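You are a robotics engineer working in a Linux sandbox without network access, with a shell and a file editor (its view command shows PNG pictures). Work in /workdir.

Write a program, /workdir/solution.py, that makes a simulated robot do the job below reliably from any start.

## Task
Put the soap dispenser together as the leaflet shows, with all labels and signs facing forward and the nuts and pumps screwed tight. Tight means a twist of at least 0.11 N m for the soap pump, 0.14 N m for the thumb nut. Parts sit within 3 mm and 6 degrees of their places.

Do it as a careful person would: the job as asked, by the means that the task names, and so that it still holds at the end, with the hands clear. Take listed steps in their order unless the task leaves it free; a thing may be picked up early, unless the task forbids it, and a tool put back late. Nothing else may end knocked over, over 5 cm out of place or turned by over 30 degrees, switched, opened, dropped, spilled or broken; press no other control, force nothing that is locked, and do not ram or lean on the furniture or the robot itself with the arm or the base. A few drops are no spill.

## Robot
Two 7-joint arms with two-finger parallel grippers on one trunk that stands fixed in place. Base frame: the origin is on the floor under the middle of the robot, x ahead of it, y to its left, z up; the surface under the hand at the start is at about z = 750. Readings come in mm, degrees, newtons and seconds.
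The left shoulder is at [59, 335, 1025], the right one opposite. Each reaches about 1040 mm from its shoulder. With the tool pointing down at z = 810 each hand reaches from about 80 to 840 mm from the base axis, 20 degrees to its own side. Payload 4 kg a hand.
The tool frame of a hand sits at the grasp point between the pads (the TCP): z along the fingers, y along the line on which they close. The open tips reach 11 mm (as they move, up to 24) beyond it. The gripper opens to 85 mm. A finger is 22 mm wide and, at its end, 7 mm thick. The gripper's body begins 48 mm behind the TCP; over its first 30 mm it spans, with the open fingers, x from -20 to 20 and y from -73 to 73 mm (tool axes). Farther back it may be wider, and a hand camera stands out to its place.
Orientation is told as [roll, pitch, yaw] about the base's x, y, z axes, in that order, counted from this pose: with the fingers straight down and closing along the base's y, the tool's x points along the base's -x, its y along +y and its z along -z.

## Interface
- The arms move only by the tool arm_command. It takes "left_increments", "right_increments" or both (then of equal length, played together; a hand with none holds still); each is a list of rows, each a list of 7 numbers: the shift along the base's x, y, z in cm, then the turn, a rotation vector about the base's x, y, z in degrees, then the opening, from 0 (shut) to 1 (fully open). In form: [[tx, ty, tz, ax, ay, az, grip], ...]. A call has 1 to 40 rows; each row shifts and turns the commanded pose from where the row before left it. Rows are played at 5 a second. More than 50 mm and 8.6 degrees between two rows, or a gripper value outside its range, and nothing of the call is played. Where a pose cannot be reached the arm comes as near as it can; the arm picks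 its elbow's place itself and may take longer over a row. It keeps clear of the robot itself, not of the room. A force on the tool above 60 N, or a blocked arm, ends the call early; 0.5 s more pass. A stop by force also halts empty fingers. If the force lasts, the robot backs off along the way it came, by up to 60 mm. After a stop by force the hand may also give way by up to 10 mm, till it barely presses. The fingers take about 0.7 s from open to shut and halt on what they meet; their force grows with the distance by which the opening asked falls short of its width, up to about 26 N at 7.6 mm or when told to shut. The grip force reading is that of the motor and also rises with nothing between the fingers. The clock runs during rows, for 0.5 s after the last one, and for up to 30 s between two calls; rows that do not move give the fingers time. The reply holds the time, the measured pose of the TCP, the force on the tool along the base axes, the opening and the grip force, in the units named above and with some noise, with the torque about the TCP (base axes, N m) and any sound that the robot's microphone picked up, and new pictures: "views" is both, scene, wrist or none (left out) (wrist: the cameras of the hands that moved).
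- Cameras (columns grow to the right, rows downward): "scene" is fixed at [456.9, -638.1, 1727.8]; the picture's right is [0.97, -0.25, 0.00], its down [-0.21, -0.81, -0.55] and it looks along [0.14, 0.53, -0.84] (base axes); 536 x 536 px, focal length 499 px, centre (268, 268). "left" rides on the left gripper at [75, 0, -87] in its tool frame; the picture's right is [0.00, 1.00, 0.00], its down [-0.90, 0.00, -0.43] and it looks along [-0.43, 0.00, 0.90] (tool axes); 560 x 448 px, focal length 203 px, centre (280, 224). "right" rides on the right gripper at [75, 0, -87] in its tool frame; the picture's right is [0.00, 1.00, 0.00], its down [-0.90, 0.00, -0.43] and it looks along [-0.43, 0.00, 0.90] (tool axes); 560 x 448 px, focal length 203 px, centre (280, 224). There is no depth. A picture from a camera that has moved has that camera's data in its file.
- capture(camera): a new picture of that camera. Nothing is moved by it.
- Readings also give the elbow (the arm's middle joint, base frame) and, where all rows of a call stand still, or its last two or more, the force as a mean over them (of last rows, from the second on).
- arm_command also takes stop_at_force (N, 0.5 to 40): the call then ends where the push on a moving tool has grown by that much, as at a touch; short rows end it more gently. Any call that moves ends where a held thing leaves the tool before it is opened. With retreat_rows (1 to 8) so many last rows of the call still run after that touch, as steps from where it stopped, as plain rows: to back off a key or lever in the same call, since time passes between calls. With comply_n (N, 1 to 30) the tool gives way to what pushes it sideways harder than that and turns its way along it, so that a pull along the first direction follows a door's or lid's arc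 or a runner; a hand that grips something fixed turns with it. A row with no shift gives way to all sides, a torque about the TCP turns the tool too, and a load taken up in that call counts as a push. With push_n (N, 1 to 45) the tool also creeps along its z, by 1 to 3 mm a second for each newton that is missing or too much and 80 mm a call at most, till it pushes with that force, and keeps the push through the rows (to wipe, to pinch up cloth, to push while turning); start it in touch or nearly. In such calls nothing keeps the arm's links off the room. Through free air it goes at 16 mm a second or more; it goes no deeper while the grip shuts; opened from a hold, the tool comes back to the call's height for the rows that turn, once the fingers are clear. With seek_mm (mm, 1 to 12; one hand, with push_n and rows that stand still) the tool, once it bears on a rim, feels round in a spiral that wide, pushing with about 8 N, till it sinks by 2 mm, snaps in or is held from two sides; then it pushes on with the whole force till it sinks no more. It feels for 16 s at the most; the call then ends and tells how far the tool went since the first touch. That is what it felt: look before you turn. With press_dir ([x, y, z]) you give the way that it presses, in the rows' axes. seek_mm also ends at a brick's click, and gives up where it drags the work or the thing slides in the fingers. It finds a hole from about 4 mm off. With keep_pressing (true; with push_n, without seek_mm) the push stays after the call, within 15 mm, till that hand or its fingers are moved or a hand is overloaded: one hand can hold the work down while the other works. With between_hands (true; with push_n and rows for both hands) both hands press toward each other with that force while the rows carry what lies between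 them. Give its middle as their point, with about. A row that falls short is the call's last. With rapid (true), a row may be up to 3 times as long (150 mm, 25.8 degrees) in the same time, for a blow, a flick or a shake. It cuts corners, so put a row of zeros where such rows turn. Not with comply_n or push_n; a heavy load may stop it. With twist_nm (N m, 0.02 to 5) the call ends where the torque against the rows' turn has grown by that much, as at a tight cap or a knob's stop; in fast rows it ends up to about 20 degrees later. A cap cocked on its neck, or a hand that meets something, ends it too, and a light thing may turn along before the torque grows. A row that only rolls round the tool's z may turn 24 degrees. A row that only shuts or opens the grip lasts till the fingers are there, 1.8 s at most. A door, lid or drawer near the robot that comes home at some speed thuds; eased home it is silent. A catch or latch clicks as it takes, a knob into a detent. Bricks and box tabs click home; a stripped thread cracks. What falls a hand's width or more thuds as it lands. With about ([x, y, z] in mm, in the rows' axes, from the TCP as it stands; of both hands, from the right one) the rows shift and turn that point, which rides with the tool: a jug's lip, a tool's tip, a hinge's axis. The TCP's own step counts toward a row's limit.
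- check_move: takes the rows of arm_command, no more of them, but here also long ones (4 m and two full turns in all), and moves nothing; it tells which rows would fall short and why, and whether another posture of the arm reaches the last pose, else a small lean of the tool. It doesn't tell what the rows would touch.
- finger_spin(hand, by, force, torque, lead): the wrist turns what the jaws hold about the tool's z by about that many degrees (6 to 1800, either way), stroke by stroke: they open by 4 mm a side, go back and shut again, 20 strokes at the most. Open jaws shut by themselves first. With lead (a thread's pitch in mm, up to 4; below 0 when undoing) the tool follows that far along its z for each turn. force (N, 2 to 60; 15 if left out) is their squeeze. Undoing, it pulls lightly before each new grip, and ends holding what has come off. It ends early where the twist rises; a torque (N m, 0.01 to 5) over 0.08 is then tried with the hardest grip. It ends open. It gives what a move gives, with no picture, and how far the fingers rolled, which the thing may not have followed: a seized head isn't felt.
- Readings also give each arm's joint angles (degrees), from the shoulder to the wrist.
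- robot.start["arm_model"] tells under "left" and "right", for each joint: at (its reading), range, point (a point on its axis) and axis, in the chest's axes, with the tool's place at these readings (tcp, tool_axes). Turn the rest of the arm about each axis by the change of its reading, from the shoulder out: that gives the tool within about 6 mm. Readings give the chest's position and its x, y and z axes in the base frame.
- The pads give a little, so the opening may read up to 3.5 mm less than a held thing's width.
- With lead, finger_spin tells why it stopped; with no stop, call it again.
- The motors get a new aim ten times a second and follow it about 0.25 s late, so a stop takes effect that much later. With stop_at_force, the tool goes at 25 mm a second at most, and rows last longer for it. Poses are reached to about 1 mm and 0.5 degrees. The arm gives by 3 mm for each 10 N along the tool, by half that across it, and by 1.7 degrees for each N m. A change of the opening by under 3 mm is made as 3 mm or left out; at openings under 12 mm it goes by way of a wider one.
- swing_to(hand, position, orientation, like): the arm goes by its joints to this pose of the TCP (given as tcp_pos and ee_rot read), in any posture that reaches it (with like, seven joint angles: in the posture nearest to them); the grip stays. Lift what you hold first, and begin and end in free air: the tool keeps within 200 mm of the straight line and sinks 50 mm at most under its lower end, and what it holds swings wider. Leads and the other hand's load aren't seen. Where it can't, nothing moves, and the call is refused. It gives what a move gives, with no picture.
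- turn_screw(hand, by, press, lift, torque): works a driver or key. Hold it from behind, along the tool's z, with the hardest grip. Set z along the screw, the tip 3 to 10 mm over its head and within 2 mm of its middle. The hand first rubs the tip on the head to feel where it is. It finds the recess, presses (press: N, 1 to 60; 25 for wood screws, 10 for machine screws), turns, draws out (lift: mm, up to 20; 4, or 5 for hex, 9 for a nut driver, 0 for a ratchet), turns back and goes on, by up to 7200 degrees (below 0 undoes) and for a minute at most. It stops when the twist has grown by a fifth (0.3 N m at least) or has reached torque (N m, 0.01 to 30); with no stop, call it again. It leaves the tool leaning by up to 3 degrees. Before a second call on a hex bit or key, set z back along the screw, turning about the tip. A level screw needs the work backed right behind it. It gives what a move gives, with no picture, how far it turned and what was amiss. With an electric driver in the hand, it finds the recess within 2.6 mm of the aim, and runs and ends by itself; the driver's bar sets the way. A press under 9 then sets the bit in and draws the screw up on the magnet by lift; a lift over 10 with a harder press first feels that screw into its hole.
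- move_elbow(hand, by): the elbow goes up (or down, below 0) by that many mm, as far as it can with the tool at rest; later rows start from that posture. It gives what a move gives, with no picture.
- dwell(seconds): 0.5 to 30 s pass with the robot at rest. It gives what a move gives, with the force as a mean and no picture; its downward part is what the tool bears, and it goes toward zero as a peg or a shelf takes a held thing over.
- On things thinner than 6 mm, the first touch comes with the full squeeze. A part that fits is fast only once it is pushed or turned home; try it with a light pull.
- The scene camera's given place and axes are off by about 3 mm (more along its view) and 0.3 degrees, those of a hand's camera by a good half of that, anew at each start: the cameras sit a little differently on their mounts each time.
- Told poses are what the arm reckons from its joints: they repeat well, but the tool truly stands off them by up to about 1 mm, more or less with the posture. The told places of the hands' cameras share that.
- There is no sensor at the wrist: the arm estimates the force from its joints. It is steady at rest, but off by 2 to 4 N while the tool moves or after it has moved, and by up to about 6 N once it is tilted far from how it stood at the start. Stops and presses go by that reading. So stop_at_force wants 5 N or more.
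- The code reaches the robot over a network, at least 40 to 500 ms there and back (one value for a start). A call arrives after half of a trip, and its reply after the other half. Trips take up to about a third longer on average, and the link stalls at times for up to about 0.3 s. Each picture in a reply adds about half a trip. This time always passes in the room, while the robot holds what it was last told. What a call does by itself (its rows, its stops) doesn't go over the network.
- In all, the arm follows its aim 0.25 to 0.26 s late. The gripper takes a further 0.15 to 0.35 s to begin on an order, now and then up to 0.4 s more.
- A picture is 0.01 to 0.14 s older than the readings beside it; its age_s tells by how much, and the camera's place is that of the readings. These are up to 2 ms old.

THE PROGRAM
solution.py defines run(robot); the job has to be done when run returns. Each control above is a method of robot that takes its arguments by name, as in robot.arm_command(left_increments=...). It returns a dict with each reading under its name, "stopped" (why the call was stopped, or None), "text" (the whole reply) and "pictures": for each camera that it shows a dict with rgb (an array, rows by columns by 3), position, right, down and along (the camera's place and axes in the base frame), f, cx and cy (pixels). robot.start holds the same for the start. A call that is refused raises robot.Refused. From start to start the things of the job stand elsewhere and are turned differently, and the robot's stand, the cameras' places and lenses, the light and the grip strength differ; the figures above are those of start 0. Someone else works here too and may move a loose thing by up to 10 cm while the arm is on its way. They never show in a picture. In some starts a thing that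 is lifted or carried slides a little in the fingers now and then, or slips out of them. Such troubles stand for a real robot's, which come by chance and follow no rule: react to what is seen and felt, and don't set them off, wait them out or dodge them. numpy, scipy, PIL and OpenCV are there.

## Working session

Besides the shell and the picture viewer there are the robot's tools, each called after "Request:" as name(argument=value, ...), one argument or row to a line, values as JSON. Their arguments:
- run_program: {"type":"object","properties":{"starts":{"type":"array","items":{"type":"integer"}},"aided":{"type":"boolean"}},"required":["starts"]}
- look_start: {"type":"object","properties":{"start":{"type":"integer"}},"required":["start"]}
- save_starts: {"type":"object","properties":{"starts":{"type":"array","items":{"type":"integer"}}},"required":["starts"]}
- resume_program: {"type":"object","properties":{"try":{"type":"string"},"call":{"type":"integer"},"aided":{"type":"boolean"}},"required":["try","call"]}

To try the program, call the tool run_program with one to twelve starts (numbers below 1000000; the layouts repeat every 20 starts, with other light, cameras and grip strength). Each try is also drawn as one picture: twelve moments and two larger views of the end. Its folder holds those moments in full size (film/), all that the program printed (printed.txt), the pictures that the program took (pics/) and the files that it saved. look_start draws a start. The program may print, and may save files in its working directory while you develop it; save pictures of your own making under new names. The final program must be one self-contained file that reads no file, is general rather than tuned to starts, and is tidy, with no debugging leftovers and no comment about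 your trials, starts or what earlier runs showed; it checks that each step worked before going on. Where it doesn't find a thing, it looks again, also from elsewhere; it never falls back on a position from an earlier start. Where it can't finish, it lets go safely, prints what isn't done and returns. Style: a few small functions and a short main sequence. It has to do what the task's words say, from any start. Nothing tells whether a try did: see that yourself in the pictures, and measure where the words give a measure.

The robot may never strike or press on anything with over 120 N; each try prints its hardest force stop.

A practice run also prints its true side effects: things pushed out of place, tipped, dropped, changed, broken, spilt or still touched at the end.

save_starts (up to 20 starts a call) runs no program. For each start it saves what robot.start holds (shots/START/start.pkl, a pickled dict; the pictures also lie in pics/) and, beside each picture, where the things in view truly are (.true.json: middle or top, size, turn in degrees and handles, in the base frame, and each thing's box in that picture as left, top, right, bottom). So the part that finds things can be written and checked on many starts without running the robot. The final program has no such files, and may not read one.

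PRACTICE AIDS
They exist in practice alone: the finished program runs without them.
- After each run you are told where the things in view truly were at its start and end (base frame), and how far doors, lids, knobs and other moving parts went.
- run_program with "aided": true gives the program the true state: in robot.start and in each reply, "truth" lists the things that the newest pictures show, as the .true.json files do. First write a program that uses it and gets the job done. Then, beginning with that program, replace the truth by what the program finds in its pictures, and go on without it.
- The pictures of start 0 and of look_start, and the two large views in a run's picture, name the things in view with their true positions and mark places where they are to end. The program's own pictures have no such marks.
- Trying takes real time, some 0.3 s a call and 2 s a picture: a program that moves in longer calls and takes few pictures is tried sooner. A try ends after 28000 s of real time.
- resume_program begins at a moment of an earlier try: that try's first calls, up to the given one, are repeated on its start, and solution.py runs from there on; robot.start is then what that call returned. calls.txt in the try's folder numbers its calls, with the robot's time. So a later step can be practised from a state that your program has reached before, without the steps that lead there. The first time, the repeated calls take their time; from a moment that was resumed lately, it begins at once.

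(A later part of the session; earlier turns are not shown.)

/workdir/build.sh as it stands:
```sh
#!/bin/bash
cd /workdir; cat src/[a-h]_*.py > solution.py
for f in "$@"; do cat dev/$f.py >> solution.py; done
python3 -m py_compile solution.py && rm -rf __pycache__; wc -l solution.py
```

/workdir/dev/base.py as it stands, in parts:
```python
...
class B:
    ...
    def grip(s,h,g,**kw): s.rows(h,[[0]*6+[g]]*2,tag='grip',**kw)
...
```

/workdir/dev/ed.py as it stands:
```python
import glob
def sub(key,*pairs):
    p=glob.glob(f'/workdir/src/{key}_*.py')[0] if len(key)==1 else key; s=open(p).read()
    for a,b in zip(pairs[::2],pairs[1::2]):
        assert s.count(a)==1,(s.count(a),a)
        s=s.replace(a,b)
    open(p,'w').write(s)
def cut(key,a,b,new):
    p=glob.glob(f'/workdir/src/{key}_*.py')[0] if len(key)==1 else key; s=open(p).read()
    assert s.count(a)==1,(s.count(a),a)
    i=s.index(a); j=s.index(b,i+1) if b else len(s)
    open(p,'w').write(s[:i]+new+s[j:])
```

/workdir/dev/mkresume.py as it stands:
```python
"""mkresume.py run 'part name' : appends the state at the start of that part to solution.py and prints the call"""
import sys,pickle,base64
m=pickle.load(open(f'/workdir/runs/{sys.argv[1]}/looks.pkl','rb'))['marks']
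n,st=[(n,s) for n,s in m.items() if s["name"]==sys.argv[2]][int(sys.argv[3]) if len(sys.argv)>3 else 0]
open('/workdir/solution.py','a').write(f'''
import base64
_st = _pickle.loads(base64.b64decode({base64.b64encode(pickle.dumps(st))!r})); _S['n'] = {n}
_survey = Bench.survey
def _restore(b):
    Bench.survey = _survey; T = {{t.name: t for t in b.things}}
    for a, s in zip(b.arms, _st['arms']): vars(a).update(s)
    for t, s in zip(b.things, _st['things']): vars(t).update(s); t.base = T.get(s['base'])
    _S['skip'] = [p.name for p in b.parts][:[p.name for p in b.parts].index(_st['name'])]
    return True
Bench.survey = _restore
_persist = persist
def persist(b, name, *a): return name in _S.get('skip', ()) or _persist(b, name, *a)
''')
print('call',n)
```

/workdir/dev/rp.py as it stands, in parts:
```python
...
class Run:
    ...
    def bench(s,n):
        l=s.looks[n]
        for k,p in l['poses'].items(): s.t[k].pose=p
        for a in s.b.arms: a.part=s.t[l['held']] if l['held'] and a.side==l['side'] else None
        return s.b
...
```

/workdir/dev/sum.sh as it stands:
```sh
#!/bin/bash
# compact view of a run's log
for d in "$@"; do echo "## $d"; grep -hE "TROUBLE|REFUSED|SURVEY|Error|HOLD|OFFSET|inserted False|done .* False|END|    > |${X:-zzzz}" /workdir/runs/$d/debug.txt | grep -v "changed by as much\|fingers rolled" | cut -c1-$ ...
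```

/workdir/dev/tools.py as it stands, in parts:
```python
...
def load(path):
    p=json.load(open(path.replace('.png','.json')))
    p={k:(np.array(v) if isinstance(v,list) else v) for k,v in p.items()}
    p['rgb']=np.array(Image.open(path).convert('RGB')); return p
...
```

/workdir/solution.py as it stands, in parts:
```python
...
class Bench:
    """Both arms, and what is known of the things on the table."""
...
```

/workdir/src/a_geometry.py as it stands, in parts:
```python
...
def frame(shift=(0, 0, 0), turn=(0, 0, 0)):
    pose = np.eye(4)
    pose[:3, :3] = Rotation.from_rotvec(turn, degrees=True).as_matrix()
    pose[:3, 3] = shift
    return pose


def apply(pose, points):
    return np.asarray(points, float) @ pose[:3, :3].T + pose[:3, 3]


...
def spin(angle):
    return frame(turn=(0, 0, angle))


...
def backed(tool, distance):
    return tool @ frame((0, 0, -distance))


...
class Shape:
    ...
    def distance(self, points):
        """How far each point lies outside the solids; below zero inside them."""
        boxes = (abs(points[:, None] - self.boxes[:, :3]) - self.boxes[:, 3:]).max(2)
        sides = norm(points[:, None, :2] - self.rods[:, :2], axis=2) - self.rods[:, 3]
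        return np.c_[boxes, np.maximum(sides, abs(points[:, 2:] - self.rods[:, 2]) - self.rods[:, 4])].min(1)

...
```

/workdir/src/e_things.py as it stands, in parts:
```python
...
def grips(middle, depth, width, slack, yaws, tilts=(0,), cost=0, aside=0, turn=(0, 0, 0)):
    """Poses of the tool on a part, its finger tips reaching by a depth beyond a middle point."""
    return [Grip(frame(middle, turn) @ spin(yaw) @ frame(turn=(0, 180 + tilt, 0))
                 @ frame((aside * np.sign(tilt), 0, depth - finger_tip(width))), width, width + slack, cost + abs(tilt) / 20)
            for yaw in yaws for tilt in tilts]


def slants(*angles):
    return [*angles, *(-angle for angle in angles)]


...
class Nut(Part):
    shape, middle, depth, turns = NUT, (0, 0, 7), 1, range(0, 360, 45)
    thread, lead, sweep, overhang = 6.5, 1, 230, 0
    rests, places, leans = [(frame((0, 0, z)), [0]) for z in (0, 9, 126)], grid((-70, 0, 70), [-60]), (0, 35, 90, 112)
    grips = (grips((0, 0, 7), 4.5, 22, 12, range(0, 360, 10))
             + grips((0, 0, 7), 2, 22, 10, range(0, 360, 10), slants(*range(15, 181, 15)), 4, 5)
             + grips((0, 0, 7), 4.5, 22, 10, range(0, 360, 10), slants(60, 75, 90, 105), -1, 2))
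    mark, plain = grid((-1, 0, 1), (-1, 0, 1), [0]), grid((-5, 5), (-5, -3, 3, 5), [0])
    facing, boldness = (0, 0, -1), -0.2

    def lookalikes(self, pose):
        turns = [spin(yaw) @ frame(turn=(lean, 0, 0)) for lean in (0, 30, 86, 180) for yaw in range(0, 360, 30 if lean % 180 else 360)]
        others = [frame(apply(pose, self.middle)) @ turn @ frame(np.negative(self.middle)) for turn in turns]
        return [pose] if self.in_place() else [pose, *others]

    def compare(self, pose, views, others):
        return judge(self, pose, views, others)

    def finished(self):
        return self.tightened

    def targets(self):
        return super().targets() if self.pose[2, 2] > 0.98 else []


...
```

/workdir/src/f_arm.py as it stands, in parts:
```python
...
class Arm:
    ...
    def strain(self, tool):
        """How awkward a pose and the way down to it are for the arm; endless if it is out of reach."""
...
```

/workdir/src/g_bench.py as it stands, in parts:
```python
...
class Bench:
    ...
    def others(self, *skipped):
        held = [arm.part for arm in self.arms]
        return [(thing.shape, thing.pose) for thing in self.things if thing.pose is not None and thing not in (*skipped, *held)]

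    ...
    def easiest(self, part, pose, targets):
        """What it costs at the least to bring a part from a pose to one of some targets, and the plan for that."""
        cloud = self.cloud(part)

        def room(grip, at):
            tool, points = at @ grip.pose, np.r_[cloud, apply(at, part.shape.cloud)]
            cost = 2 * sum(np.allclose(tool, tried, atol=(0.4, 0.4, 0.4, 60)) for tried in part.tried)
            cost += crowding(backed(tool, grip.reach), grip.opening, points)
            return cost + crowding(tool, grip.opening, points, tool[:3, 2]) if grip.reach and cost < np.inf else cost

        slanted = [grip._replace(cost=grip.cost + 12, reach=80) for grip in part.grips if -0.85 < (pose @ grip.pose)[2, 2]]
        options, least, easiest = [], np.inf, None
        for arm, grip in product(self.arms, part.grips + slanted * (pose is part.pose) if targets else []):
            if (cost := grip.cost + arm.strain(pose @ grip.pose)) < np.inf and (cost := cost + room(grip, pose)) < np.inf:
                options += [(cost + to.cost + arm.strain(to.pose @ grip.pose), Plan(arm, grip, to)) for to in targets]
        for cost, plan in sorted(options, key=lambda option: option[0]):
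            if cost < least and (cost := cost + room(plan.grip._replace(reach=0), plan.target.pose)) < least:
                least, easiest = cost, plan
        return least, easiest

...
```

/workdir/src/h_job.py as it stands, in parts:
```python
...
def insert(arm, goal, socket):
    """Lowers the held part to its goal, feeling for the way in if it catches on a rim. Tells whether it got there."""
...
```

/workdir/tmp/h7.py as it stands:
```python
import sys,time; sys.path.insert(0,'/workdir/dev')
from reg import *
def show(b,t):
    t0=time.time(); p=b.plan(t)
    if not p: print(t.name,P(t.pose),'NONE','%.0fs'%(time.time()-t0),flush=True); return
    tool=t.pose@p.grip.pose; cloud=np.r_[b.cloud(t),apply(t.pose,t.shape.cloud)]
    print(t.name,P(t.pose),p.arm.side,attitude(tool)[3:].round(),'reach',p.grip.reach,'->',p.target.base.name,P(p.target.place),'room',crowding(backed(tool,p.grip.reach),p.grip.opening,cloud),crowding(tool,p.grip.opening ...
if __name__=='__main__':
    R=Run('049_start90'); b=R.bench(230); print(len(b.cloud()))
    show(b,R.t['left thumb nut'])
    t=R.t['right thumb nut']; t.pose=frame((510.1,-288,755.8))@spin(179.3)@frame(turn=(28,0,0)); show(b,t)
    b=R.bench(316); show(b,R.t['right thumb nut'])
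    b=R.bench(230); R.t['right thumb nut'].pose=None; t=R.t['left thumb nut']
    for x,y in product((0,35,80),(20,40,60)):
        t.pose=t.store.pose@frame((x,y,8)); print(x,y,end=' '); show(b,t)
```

```bash
cd /workdir && grep -E "^\[(467|47[0-9]|48[0-5]) " runs/051_start90/debug.txt | grep -v "IN_PLACE\|orient" | cut -c1-260; python3 - <<'E'
import pickle
d=pickle.load(open('/workdir/runs/051_start90/looks.pkl','rb'))
for n,name,side,r in d['calls']:
    if 474<=n<=481: print(n,name,r['right_tcp_pos'],r['right_ee_rot'],r['right_ft_force'],r['right_finger_gap'],r['stopped'])
E
```

```text
[467 1275s]  look r 531.4,-351.2,892.5 lean 0,0 yaw -169 roll 19/5
[467 1275s]   find pump board 5 v True q 0.78/0.78 n1 454.3,-405.0,750.0 y-89.5 t0.0 ERR [ 0.3 -0.   0. ] y0 T0 0.2s
[467 1275s]   find right thumb nut 5 v True q 0.73/0.73 n1 451.5,-336.4,769.0 y44.0 t90.0 ERR [ 0.3  0.6 -0. ] y13 T86 0.3s
[467 1275s] PLAN right thumb nut right grip [-14.3  17.   12.  -68.9 -57.9 -50. ] REACH to pump board 70.0,-67.0,19.0 y-180.0 t90.0 rolls -89 -120 5.1s
[471 1297s]  look r 410.3,-391.3,982.9 lean 27,-29 yaw -47 roll -142/-156
[471 1297s]   find right thumb nut 1 v True q 0.62/0.62 n1 449.2,-337.4,769.0 y41.3 t90.0 ERR [-2.2 -0.7  0. ] y10 T86 0.1s
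[474 1306s]  look r 408.2,-390.3,846.1 lean 27,-30 yaw -49 roll -105/-111
[474 1306s]   find right thumb nut 2 v True q 0.71/0.71 n1 449.2,-337.0,769.0 y39.7 t90.0 ERR [-2.3 -0.4  0. ] y9 T86 0.2s
[478 1313s]    > arm_command r stopped in row 2 (right hand): the held thing left the tool; the commanded pose is now the measured  [445.8, -355.9, 785.6] F [1.3, -1.1, -1.5] [0.25, -0.01, 0.23] gap 0.0
[479 1314s] TROUBLE the fingers did not close on it @ grasp<pick<advance<persist<persist<assemble
[483 1324s]  look r 449.8,-401.6,974.7 lean 0,-0 yaw 86 roll -75/-92
[485 1331s]  look r 419.8,-291.8,974.5 lean -0,-0 yaw -55 roll 115/110
[485 1331s]   find pump board 2 v True q 0.78/0.78 n1 460.2,-398.3,750.0 y-90.2 t0.0 ERR [0.2 0.7 0. ] y-0 T0 0.1s
[485 1331s]   find right thumb nut 2 v True q 0.40/0.70 n13 467.4,-326.0,758.0 y0.1 t0.0 ERR [-0.6  2.  -4. ] y-42 T86 1.7s
474 arm_command [408.2, -390.3, 846.1] [40.0, 0.1, -48.5] [0.4, -0.4, -1.2] 31.7 None
475 arm_command [406.0, -388.5, 846.2] [40.0, 0.2, -50.2] [0.0, -0.2, -0.4] 31.7 None
476 arm_command [406.1, -388.6, 846.2] [40.0, 0.2, -50.2] [-0.1, -0.2, -0.4] 31.7 None
477 arm_command [445.4, -356.8, 787.4] [39.9, 0.1, -50.2] [-1.8, -2.3, 3.0] 31.7 None
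478 arm_command [445.8, -355.9, 785.6] [40.1, 0.0, -50.2] [1.3, -1.1, -1.5] 0.0 stopped in row 2 (right hand): the held thing left the tool; the commanded pose is now the measured one
479 arm_command [445.7, -355.7, 786.3] [40.2, 0.0, -50.2] [1.3, -0.4, -0.7] 32.0 None
480 arm_command [405.0, -387.5, 846.4] [40.1, 0.0, -50.2] [1.3, -0.5, -3.5] 32.0 None
481 arm_command [404.9, -387.7, 983.2] [40.1, -0.2, -50.3] [0.4, 0.4, -1.2] 32.0 None
```

```bash
cd /workdir && cp -r src tmp/src_v7 && python3 - <<'E'
import sys; sys.path.insert(0,'dev')
from ed import *
sub('e','''             + grips((0, 0, 7), 4.5, 22, 10, range(0, 360, 10), slants(60, 75, 90, 105), -1, 2))
''','''             + grips((0, 0, 7), 4.5, 22, 10, range(0, 360, 10), slants(60, 75, 90, 105), -1, 2)
             + grips((0, 0, 7), 3, 13.4, 14, (0, 180), range(-180, 180, 10), 6, turn=(90, 0, 0)))
''')
E
cat > tmp/h8.py <<'E'
import sys,time; sys.path.insert(0,'/workdir/tmp')
from h7 import *
R=Run('051_start90'); t=R.t['right thumb nut']
for n in (471,499):
    b=R.bench(n); show(b,t)
R=Run('049_start90'); b=R.bench(316); show(b,R.t['right thumb nut'])
E
OMP_NUM_THREADS=1 python3 tmp/h8.py
```

```text
right thumb nut 451.5,-336.3,769.0 y43.3 t90.0 right [ 27. -29.  43.] reach 80 -> pump board 70.0,-53.0,19.0 y-0.0 t90.0 room 0 3.5 strain 1.4 5s
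right thumb nut 462.7,-322.2,769.0 y46.2 t90.0 right [ 29. -28.  46.] reach 80 -> pump board 70.0,-53.0,19.0 y-0.0 t90.0 room 0.5 3.5 strain 1.3 5s
right thumb nut 471.4,-368.8,766.7 y-116.9 t80.6 NONE 5s
```

```bash
cd /workdir && cat > tmp/h8.py <<'E'
import sys,time; sys.path.insert(0,'/workdir/tmp')
from h7 import *
R=Run('049_start90'); b=R.bench(316); t=R.t['right thumb nut']; R.t['left thumb nut'].pose=None
rng=np.random.default_rng(int(sys.argv[1])); st=t.store.pose
for k in range(14):
    x,y,yaw=rng.uniform(-88,88),rng.uniform(0,70),rng.uniform(0,360)
    t.pose=st@frame((x,y,19))@spin(yaw)@frame(turn=(90,0,0))@frame((0,0,-7)) if k%2 else st@frame((x,y,8))
    if min(s.distance(apply(inv(p)@t.pose,t.shape.cloud)).min() for s,p in b.others(t,t.store))<1: continue
    print('%.0f %.0f %.0f'%(x,y,yaw),end=' | '); show(b,t)
E
(OMP_NUM_THREADS=1 python3 tmp/h8.py 1 > tmp/n1.txt &  OMP_NUM_THREADS=1 python3 tmp/h8.py 2 > tmp/n2.txt; wait); cat tmp/n1.txt tmp/n2.txt | sed 's/right thumb nut//' | cut -c1-150
```

```text
2 67 52 |  515.7,-406.7,758.0 y-87.5 t0.0 right [ 21.  40. 153.] reach 80 -> stand 125.0,16.0,132.5 y135.0 t0.0 room 0 3.5 strain 1.0 7s
79 22 152 |  468.0,-482.5,769.0 y64.9 t90.0 right [  3. -35. 149.] reach 80 -> pump board 65.1,-55.1,19.0 y45.0 t90.0 room 0.5 31.5 strain 3.4 6s
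58 29 198 |  480.2,-463.9,758.0 y-87.5 t0.0 right [ 10. -44.  13.] reach 80 -> stand 125.0,16.0,132.5 y135.0 t0.0 room 0 31.5 strain 1.7 13s
-83 53 194 |  491.4,-324.1,769.0 y106.2 t90.0 right [ -26.   24. -169.] reach 80 -> pump board 74.0,-60.0,14.3 y-90.0 t35.0 room 0 31.5 strain 0.3 6s
-30 55 109 |  502.9,-375.2,758.0 y-87.5 t0.0 right [ 21.  40. 153.] reach 80 -> stand 125.0,16.0,132.5 y135.0 t0.0 room 0 3.5 strain 0.8 7s
-8 9 145 |  452.2,-395.2,769.0 y57.6 t90.0 right [  51.  -32. -122.] reach 80 -> pump board 0.0,-67.0,19.0 y-180.0 t90.0 room 0.5 6.5 strain 4.1 5s
-52 18 270 |  465.2,-354.6,758.0 y-87.5 t0.0 right [ 24. -38.  33.] reach 80 -> stand 125.0,16.0,132.5 y-135.0 t0.0 room 0 3.5 strain 1.7 16s
-39 34 353 |  488.3,-368.0,769.0 y-94.4 t90.0 right [ 16. -32. -10.] reach 80 -> pump board 74.0,-60.0,14.3 y-90.0 t35.0 room 0.5 31.5 strain 2.6 6s
81 51 195 |  503.3,-486.5,758.0 y-87.5 t0.0 right [  48.  -37. -127.] reach 80 -> stand 125.0,16.0,132.5 y90.0 t0.0 room 0 31.5 strain 2.2 15s
-39 11 349 |  465.5,-368.8,769.0 y-98.3 t90.0 right [-22. -28.  -3.] reach 80 -> pump board 70.0,-64.0,14.3 y180.0 t35.0 room 0.5 31.5 strain 1.8 6s
3 8 224 |  457.3,-410.0,758.0 y-87.5 t0.0 right [ 30. -33.  43.] reach 80 -> stand 125.0,16.0,132.5 y180.0 t0.0 room 0 3.5 strain 0.9 6s
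49 43 330 |  500.3,-457.5,769.0 y-117.3 t90.0 NONE 4s
-42 21 293 |  468.1,-364.7,758.0 y-87.5 t0.0 right [ 24. -38.  33.] reach 80 -> stand 125.0,16.0,132.5 y-135.0 t0.0 room 0.5 3.5 strain 1.6 14s
-55 4 99 |  450.6,-352.5,758.0 y-87.5 t0.0 right [ 30. -33.  43.] reach 80 -> stand 125.0,16.0,132.5 y180.0 t0.0 room 0 3.5 strain 1.3 6s
28 39 54 |  493.5,-427.6,769.0 y-33.5 t90.0 NONE 5s
-12 47 152 |  495.4,-393.6,758.0 y-87.5 t0.0 right [ 17. -42.  23.] reach 80 -> stand 125.0,16.0,132.5 y-135.0 t0.0 room 1.5 3.5 strain 1.6 14s
23 68 246 |  515.2,-434.5,769.0 y158.4 t90.0 right [ 15.  37. 158.] reach 80 -> pump board 70.0,-53.0,19.0 y0.0 t90.0 room 0 3.5 strain 0.9 5s
-19 13 125 |  461.4,-387.9,758.0 y-87.5 t0.0 right [ 24. -38.  33.] reach 80 -> stand 125.0,16.0,132.5 y-135.0 t0.0 room 0 3.5 strain 1.5 7s
2 62 279 |  512.9,-413.6,769.0 y-168.3 t90.0 right [-8. 39. 12.] reach 80 -> pump board 0.0,-53.0,19.0 y0.0 t90.0 room 0 31.5 strain 5.0 5s
-32 65 170 |  512.3,-372.7,758.0 y-87.5 t0.0 right [ 27.  36. 143.] reach 80 -> stand 125.0,16.0,132.5 y0.0 t0.0 room 0 3.5 strain 0.8 7s
34 8 38 |  463.4,-436.7,769.0 y-49.9 t90.0 right [ 23. -40.  44.] reach 80 -> pump board -67.2,-62.8,14.3 y-135.0 t35.0 room 0 31.5 strain 1.1 5s
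-52 62 245 |  508.7,-352.4,758.0 y-87.5 t0.0 right [ 21.  40. 153.] reach 80 -> stand 125.0,16.0,132.5 y135.0 t0.0 room 0 3.5 strain 0.8 7s
-11 62 221 |  505.9,-398.7,769.0 y133.4 t90.0 right [-31.  33.  43.] reach 80 -> pump board 72.8,-62.8,14.3 y-135.0 t35.0 room 0 6.5 strain 2.7 6s
```

```bash
cd /workdir && cat dev/drop.py; ./build.sh debug; python3 dev/mkresume.py 049_start81 'left thumb nut'; cat >> solution.py <<'E'

_plan = Bench.plan; _N = {}
def _noplan(b, p):
    _N[p.name] = _N.get(p.name, 0) + 1
    if isinstance(p, Pump): raise SystemExit
    return None if _N[p.name] <= 2 else _plan(b, p)
Bench.plan = _noplan
E
grep -E "PLAN|=====" runs/049_start81/debug.txt | grep nut | cut -c1-170
```

```text
# ================================================================ DROP EXPERIMENT
_D = dict(done=set(), left=None, rng=None)
_play = Arm.play
def _dropping(arm, rows, **options):
    _D['rng'] = rng = _D['rng'] or np.random.default_rng(int(abs(arm.robot.start['left_tcp_pos'][0] * 10)) + _SEED)
    part = arm.part
    if part and part.name not in _D['done'] and arm.lowest(arm.tool)[2] > 900 and len(rows) > 4:
        if rng.random() > _RATE[type(part).__name__]: _D['done'].add(part.name)
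        elif rng.random() < 0.8 or options:
            _D['done'].add(part.name)
            _play(arm, rows[:rng.integers(1, min(len(rows), 12 if options else 40))], **options)
            _log('DROP', part.name, _p(part.pose))
            part.pose, arm.part = None, None
            arm.opening = min(arm.gap + 8, 85); _play(arm, [STILL] * 6); arm.opening = 0
            raise Trouble('it slipped out of the fingers')
    return _play(arm, rows, **options)
Arm.play = _dropping
_SEED, _RATE = 0, dict(Bottle=0.15, Plate=0.3, Nut=0.4, Pump=0.8, Sign=1)
Nut.finished = Pump.finished = lambda p: p.in_place()
def assemble(bench):
    return [part for part in bench.parts if not persist(bench, part.name, partial(advance, bench, part))]
1449 solution.py
call 192
[192 539s] ===== left thumb nut
[196 556s] PLAN left thumb nut right grip [  0.   -0.   26.8   0.    0.  140. ] to stand -125.0,16.0,132.5 y-45.0 t0.0 rolls -34 -15 2.3s
[303 793s] ===== done left thumb nut True
[303 793s] ===== right thumb nut
[310 808s] PLAN right thumb nut right grip [  0.5  -0.8  29.8  13.    7.5 120. ] to stand 125.0,16.0,132.5 y90.0 t0.0 rolls -37 60 2.5s
[421 1068s] ===== done right thumb nut True
```

Request:
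resume_program(
  try="049_start81",
  call=192,
  aided=true,
)

```text
start 81: the program ran to its end; ended at 1562 s after 363 calls; force stops 0; side effects: none; picture: runs/052_start81/film.png
truly, at the start (base frame, mm): dispenser stand middle [470.0, -117.0, 817.0], turned 92.0 degrees; shampoo refill middle [533.0, 130.0, 825.0], turned -83.0 degrees; shampoo sign middle [427.0, 207.0, 772.0], turned -89.0 degrees; conditioner refill middle [541.0, 287.0, 825.0], turned -94.0 degrees; conditioner sign middle [428.0, 135.0, 772.0], turned -89.0 degrees; body wash refill middle [562.0, 209.0, 825.0], turned -86.0 degrees; body wash sign middle [426.0, 279.0, 772.0], turned -89.0 degrees; lock plate middle [600.0, -83.0, 774.0], turned -83.0 degrees; soap pump middle [543.0, -345.0, 842.0], turned -99.0 degrees; soap pump middle [533.0, -414.0, 842.0], turned -99.0 degrees; soap pump middle [522.0, -483.0, 842.0], turned -99.0 degrees; thumb nut middle [582.0, -524.0, 765.0], turned 60.0 degrees; thumb nut middle [417.0, -482.0, 765.0], turned 130.0 degrees; pump board middle [501.0, -409.0, 809.0], turned -99.0 degrees; refill board middle [502.0, 208.0, 758.0], turned -89.0 degrees; plate rest middle [600.0, -83.0, 760.0], turned -83.0 degrees
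truly, at the end (base frame, mm): dispenser stand middle [471.0, -117.0, 817.0], turned 92.0 degrees; shampoo refill middle [458.0, -188.0, 829.0], turned 92.0 degrees; shampoo sign middle [427.0, 207.0, 772.0], turned -89.0 degrees; conditioner refill middle [456.0, -117.0, 829.0], turned 91.0 degrees; conditioner sign middle [428.0, 135.0, 772.0], turned -89.0 degrees; body wash refill middle [453.0, -48.0, 829.0], turned 92.0 degrees; body wash sign middle [426.0, 279.0, 772.0], turned -89.0 degrees; lock plate middle [456.0, -118.0, 872.0], turned -89.0 degrees; soap pump middle [543.0, -345.0, 842.0], turned -99.0 degrees; soap pump middle [533.0, -414.0, 842.0], turned -99.0 degrees; soap pump middle [522.0, -483.0, 842.0], turned -99.0 degrees; thumb nut middle [452.0, 8.0, 883.0], turned 98.0 degrees; thumb nut middle [460.0, -242.0, 883.0], turned -119.0 degrees; pump board middle [501.0, -409.0, 809.0], turned -99.0 degrees; plate rest middle [600.0, -83.0, 760.0], turned -83.0 degrees; dispenser leaflet middle [808.0, -133.0, 883.0], turned -95.0 degrees
right thumb nut: the right thumb nut has been moved
right thumb nut: the right thumb nut is not where it was
right thumb nut: something is in the way
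"solution.py", line 1407, in g
    t0 = _time.process_time(); r = f(*a, **k); _S['cpu'] = _time.process_time() - t0
                                   ~^^^^^^^^^
  File "solution.py", line 1342, in persist
    if step():
       ~~~~^^
  File "solution.py", line 1323, in advance
    if not (plan := bench.plan(part)):
                    ~~~~~~~~~~^^^^^^
  File "solution.py", line 1467, in _noplan
    if isinstance(p, Pump): raise SystemExit
                            ^^^^^^^^^^^^^^^^
SystemExit
```

```bash
cd /workdir && W=220 X="PLAN|FINAL|picked|DRAG|changed by|find .*nut" dev/sum.sh 052_start81 | head -70
```

```text
## 052_start81
[196 556s]   find left thumb nut 2 v True q 0.91/0.91 n1 417.2,-482.8,758.0 y0.4 t0.0 ERR [ 0.2 -0.8  0. ] y-130 T0 0.2s
[196 556s] DRAG left thumb nut 417.2,-482.8,758.0 y0.2 t0.0
[202 583s] DRAGGED r 417.2,-521.7,974.3 lean 0,-0 yaw 120 roll -22/-40 417.2,-522.8,758.0 y0.2 t0.0
[208 597s]   find left thumb nut 2 v True q 0.73/0.73 n1 411.8,-522.1,756.5 y-0.4 t0.0 ERR [-0.2  1.9  6.5] y-133 T0 0.2s
[210 606s]   find left thumb nut 3 v True q 0.84/0.84 n1 411.8,-524.0,752.1 y149.6 t0.0 ERR [-0.2  0.   2.1] y17 T0 0.2s
[210 606s] DRAG left thumb nut 411.7,-524.3,750.0 y149.8 t0.0
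[216 632s] DRAGGED r 446.4,-543.8,971.6 lean -0,0 yaw 150 roll 8/-9 446.4,-544.3,750.0 y149.8 t0.0
[224 650s]   find left thumb nut 2 v True q 0.94/0.94 n1 445.7,-543.3,750.0 y150.0 t0.0 ERR [-0.3 -0.3  0. ] y17 T0 0.2s
[224 650s] PLAN left thumb nut right grip [ -0.    0.   26.8  -0.   -0.  -70. ]  to stand -125.0,16.0,132.5 y180.0 t0.0 rolls -85 -0 5.1s
[227 667s]   find left thumb nut 1 v True q 0.86/0.86 n1 445.8,-543.0,750.0 y150.1 t0.0 ERR [-0.2  0.  -0. ] y17 T0 0.1s
[230 677s]   find left thumb nut 2 v True q 0.85/0.85 n1 445.9,-542.7,750.0 y150.7 t0.0 ERR [-0.1  0.3  0. ] y18 T0 0.2s
[233 682s]  picked left thumb nut r 446.3,-543.3,784.1 lean -0,0 yaw 81 roll -56/-84 gap 21.6
[247 715s]   find left thumb nut 2 v True q 0.80/0.80 n1 459.3,-242.9,881.9 y-88.3 t0.0 ERR [ 0.3 -0.9 -0.1] y17 T0 0.1s
[331 898s] FINAL nut 1.0
[338 914s]   find right thumb nut 2 v True q 0.89/0.89 n1 581.7,-524.3,758.0 y-0.2 t0.0 ERR [-0.3 -1.3  0. ] y-60 T0 0.2s
[338 914s] DRAG right thumb nut 581.7,-524.3,758.0 y-0.3 t0.0
[344 939s] DRAGGED r 581.4,-563.6,974.7 lean -0,-0 yaw 180 roll 21/19 581.7,-564.3,758.0 y-0.3 t0.0
[350 955s]   find right thumb nut 2 v True q 0.00/0.68 n13 581.2,-539.8,750.0 y-0.2 t0.0 ERR [ 0.2 -0.8 -5. ] y-56 T40 1.7s
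[350 955s] DRAG right thumb nut 583.4,-540.2,755.0 y-119.6 t30.1
[356 982s] DRAGGED r 579.8,-578.3,973.7 lean -0,0 yaw -180 roll 22/20 583.4,-580.2,755.0 y-119.6 t30.1
[362 997s]   find right thumb nut 2 v True q 0.00/0.66 n13 580.7,-539.1,756.5 y-0.2 t0.0 ERR [-0.3 -0.1  1.5] y-58 T37 1.7s
[364 1006s]   find right thumb nut 3 v True q 0.82/0.82 n1 580.6,-536.0,755.3 y-0.6 t30.2 ERR [-0.4 -0.6 -0.7] y-59 T37 0.2s
[367 1021s]   find right thumb nut 4 v True q 0.82/0.82 n1 580.6,-535.9,755.5 y-0.6 t30.6 ERR [-0.4 -0.5 -0.4] y-59 T37 0.2s
[367 1021s] PLAN right thumb nut right grip [  0.   -0.   26.8   0.    0.  100. ]  to pump board -70.0,-60.0,8.0 y-135.5 t0.0 rolls -39 30 5.7s
[371 1042s]   find right thumb nut 1 v True q 0.70/0.70 n1 580.5,-541.1,758.0 y-0.6 t0.0 ERR [-0.5 -2.1  3. ] y-59 T37 0.1s
[371 1042s] TROUBLE the right thumb nut has been moved @ home_in<approach<pick<advance<persist<persist
[375 1053s]   find right thumb nut 2 v True q 0.73/0.73 n1 580.9,-539.0,755.3 y-0.6 t0.0 ERR [-0.1 -0.   0.3] y-59 T37 0.2s
[377 1062s]   find right thumb nut 3 v True q 0.83/0.83 n1 583.5,-540.7,755.8 y-121.1 t30.2 ERR [-0.5  0.1 -0.1] y-179 T37 0.2s
[380 1075s]   find right thumb nut 4 v True q 0.77/0.77 n1 583.3,-540.8,756.0 y-123.4 t30.4 ERR [-0.6  0.1  0. ] y179 T37 0.3s
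[384 1094s]   find right thumb nut 5 v True q 0.87/0.87 n1 581.2,-535.5,756.3 y-2.2 t34.7 ERR [-0.2 -0.5  0. ] y-60 T37 0.4s
[384 1094s] PLAN right thumb nut right grip [   0.     0.    26.8   -0.     0.  -100. ]  to pump board 70.0,-60.0,8.0 y-41.3 t0.0 rolls 124 -56 6.5s
[388 1119s]   find right thumb nut 1 v True q 0.83/0.83 n1 581.0,-535.5,756.2 y-1.8 t34.7 ERR [-0.4 -0.5 -0. ] y-60 T37 0.1s
[391 1129s]   find right thumb nut 2 v True q 0.85/0.85 n1 581.2,-535.6,756.7 y-1.8 t34.7 ERR [-0.1 -0.5  0.4] y-60 T37 0.2s
[394 1135s]  picked right thumb nut r 580.3,-551.0,785.3 lean 35,-3 yaw -101 roll 108/123 gap 21.6
[409 1172s]   find right thumb nut 2 v True q 0.91/0.91 n1 431.0,-470.0,758.0 y-140.6 t0.0 ERR [ 0. -1.  0.] y-65 T0 0.2s
[409 1172s] PLAN right thumb nut right grip [-0.  -0.  26.8  0.  -0.  80. ]  to stand 125.0,16.0,132.5 y45.0 t0.0 rolls 114 -11 6.0s
[412 1186s]   find right thumb nut 1 v True q 0.91/0.91 n1 431.2,-469.7,758.0 y-150.5 t0.0 ERR [ 0.2 -0.7  0. ] y-75 T0 0.1s
[415 1196s]   find right thumb nut 2 v False q 0.38/0.38 n13 431.2,-469.7,758.0 y-150.5 t0.0 ERR [-71.8  21.3   0. ] y-76 T0 1.6s
[415 1196s] TROUBLE the right thumb nut is not where it was @ home_in<approach<pick<advance<persist<persist
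[420 1214s]   find right thumb nut 2 v True q 0.00/0.83 n13 502.7,-492.0,758.0 y-0.2 t0.0 ERR [-0.3 -1.   0. ] y75 T0 2.1s
[420 1214s] PLAN right thumb nut right grip [ -9.3   7.8  26.3 -28.9 -34.5 -40. ] REACH to stand 125.0,16.0,132.5 y-90.0 t0.0 rolls 2 47 8.1s
[423 1233s]   find right thumb nut 1 v True q 0.76/0.76 n1 503.2,-491.7,758.0 y-0.1 t0.0 ERR [ 0.2 -0.7  0. ] y75 T0 0.1s
[425 1241s]    > arm_command r  right hand out of reach, approached as far as the arm can: row 29 (row 29: joint 4 at its end (1 is at the shoulder); short by 5.0 mm and 0.0 degrees) [452.8, -447.4, 855.1] F [1.1, -1.5, 
[425 1241s] TROUBLE something is in the way @ look_from<home_in<approach<pick<advance<persist
[425 1241s] ===== done right thumb nut False
[432 1265s]   find right thumb nut 2 v True q 0.83/0.83 n1 503.1,-492.2,758.0 y-0.5 t0.0 ERR [ 0.1 -1.2  0. ] y74 T0 0.2s
[432 1265s] PLAN right thumb nut right grip [ -9.3   7.8  26.3 -28.9 -34.5 -40. ] REACH to stand 125.0,16.0,132.5 y90.0 t0.0 rolls 3 -51 14.7s
[435 1287s]   find right thumb nut 1 v True q 0.78/0.78 n1 503.1,-491.6,758.0 y-1.1 t0.0 ERR [ 0.1 -0.6  0. ] y74 T0 0.1s
[438 1297s]   find right thumb nut 2 v True q 0.83/0.83 n1 503.1,-491.6,758.0 y-1.1 t0.0 ERR [ 0.1 -0.6  0. ] y74 T0 0.1s
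[439 1298s]    > arm_command r  right hand out of reach, approached as far as the arm can: row 1 (row 1: joint 4 at its end (1 is at the shoulder); short by 4.0 mm and 1.0 degrees) [453.3, -446.4, 840.7] F [0.1, -1.7, -1
[442 1305s]  picked right thumb nut r 495.7,-483.8,787.4 lean -30,-34 yaw -42 roll 40/3 gap 21.6
[459 1345s]   find right thumb nut 2 v True q 0.81/0.81 n1 451.3,6.7,882.1 y-177.5 t0.0 ERR [ 0.3 -0.3  0.1] y73 T0 0.2s
[546 1540s] FINAL nut 1.1
[555 1562s] END cpu 141
```

```bash
cd /workdir && python3 - <<'E'
import sys; sys.path.insert(0,'dev')
from ed import *
sub('g','''            if (cost := grip.cost + arm.strain(pose @ grip.pose)) < np.inf and (cost := cost + room(grip, pose)) < np.inf:
''','''            cost = grip.cost + max(arm.strain(backed(pose @ grip.pose, distance)) for distance in {0, grip.reach})
            if cost < np.inf and (cost := cost + room(grip, pose)) < np.inf:
''')
E
./build.sh debug; rm -rf tmp/src_v8; cp -r src tmp/src_v8; df -h /workdir | tail -1; du -sh runs
```

```text
1450 solution.py
/dev/vda        252G  3.0G   79G   4% /
1.5G	runs
```

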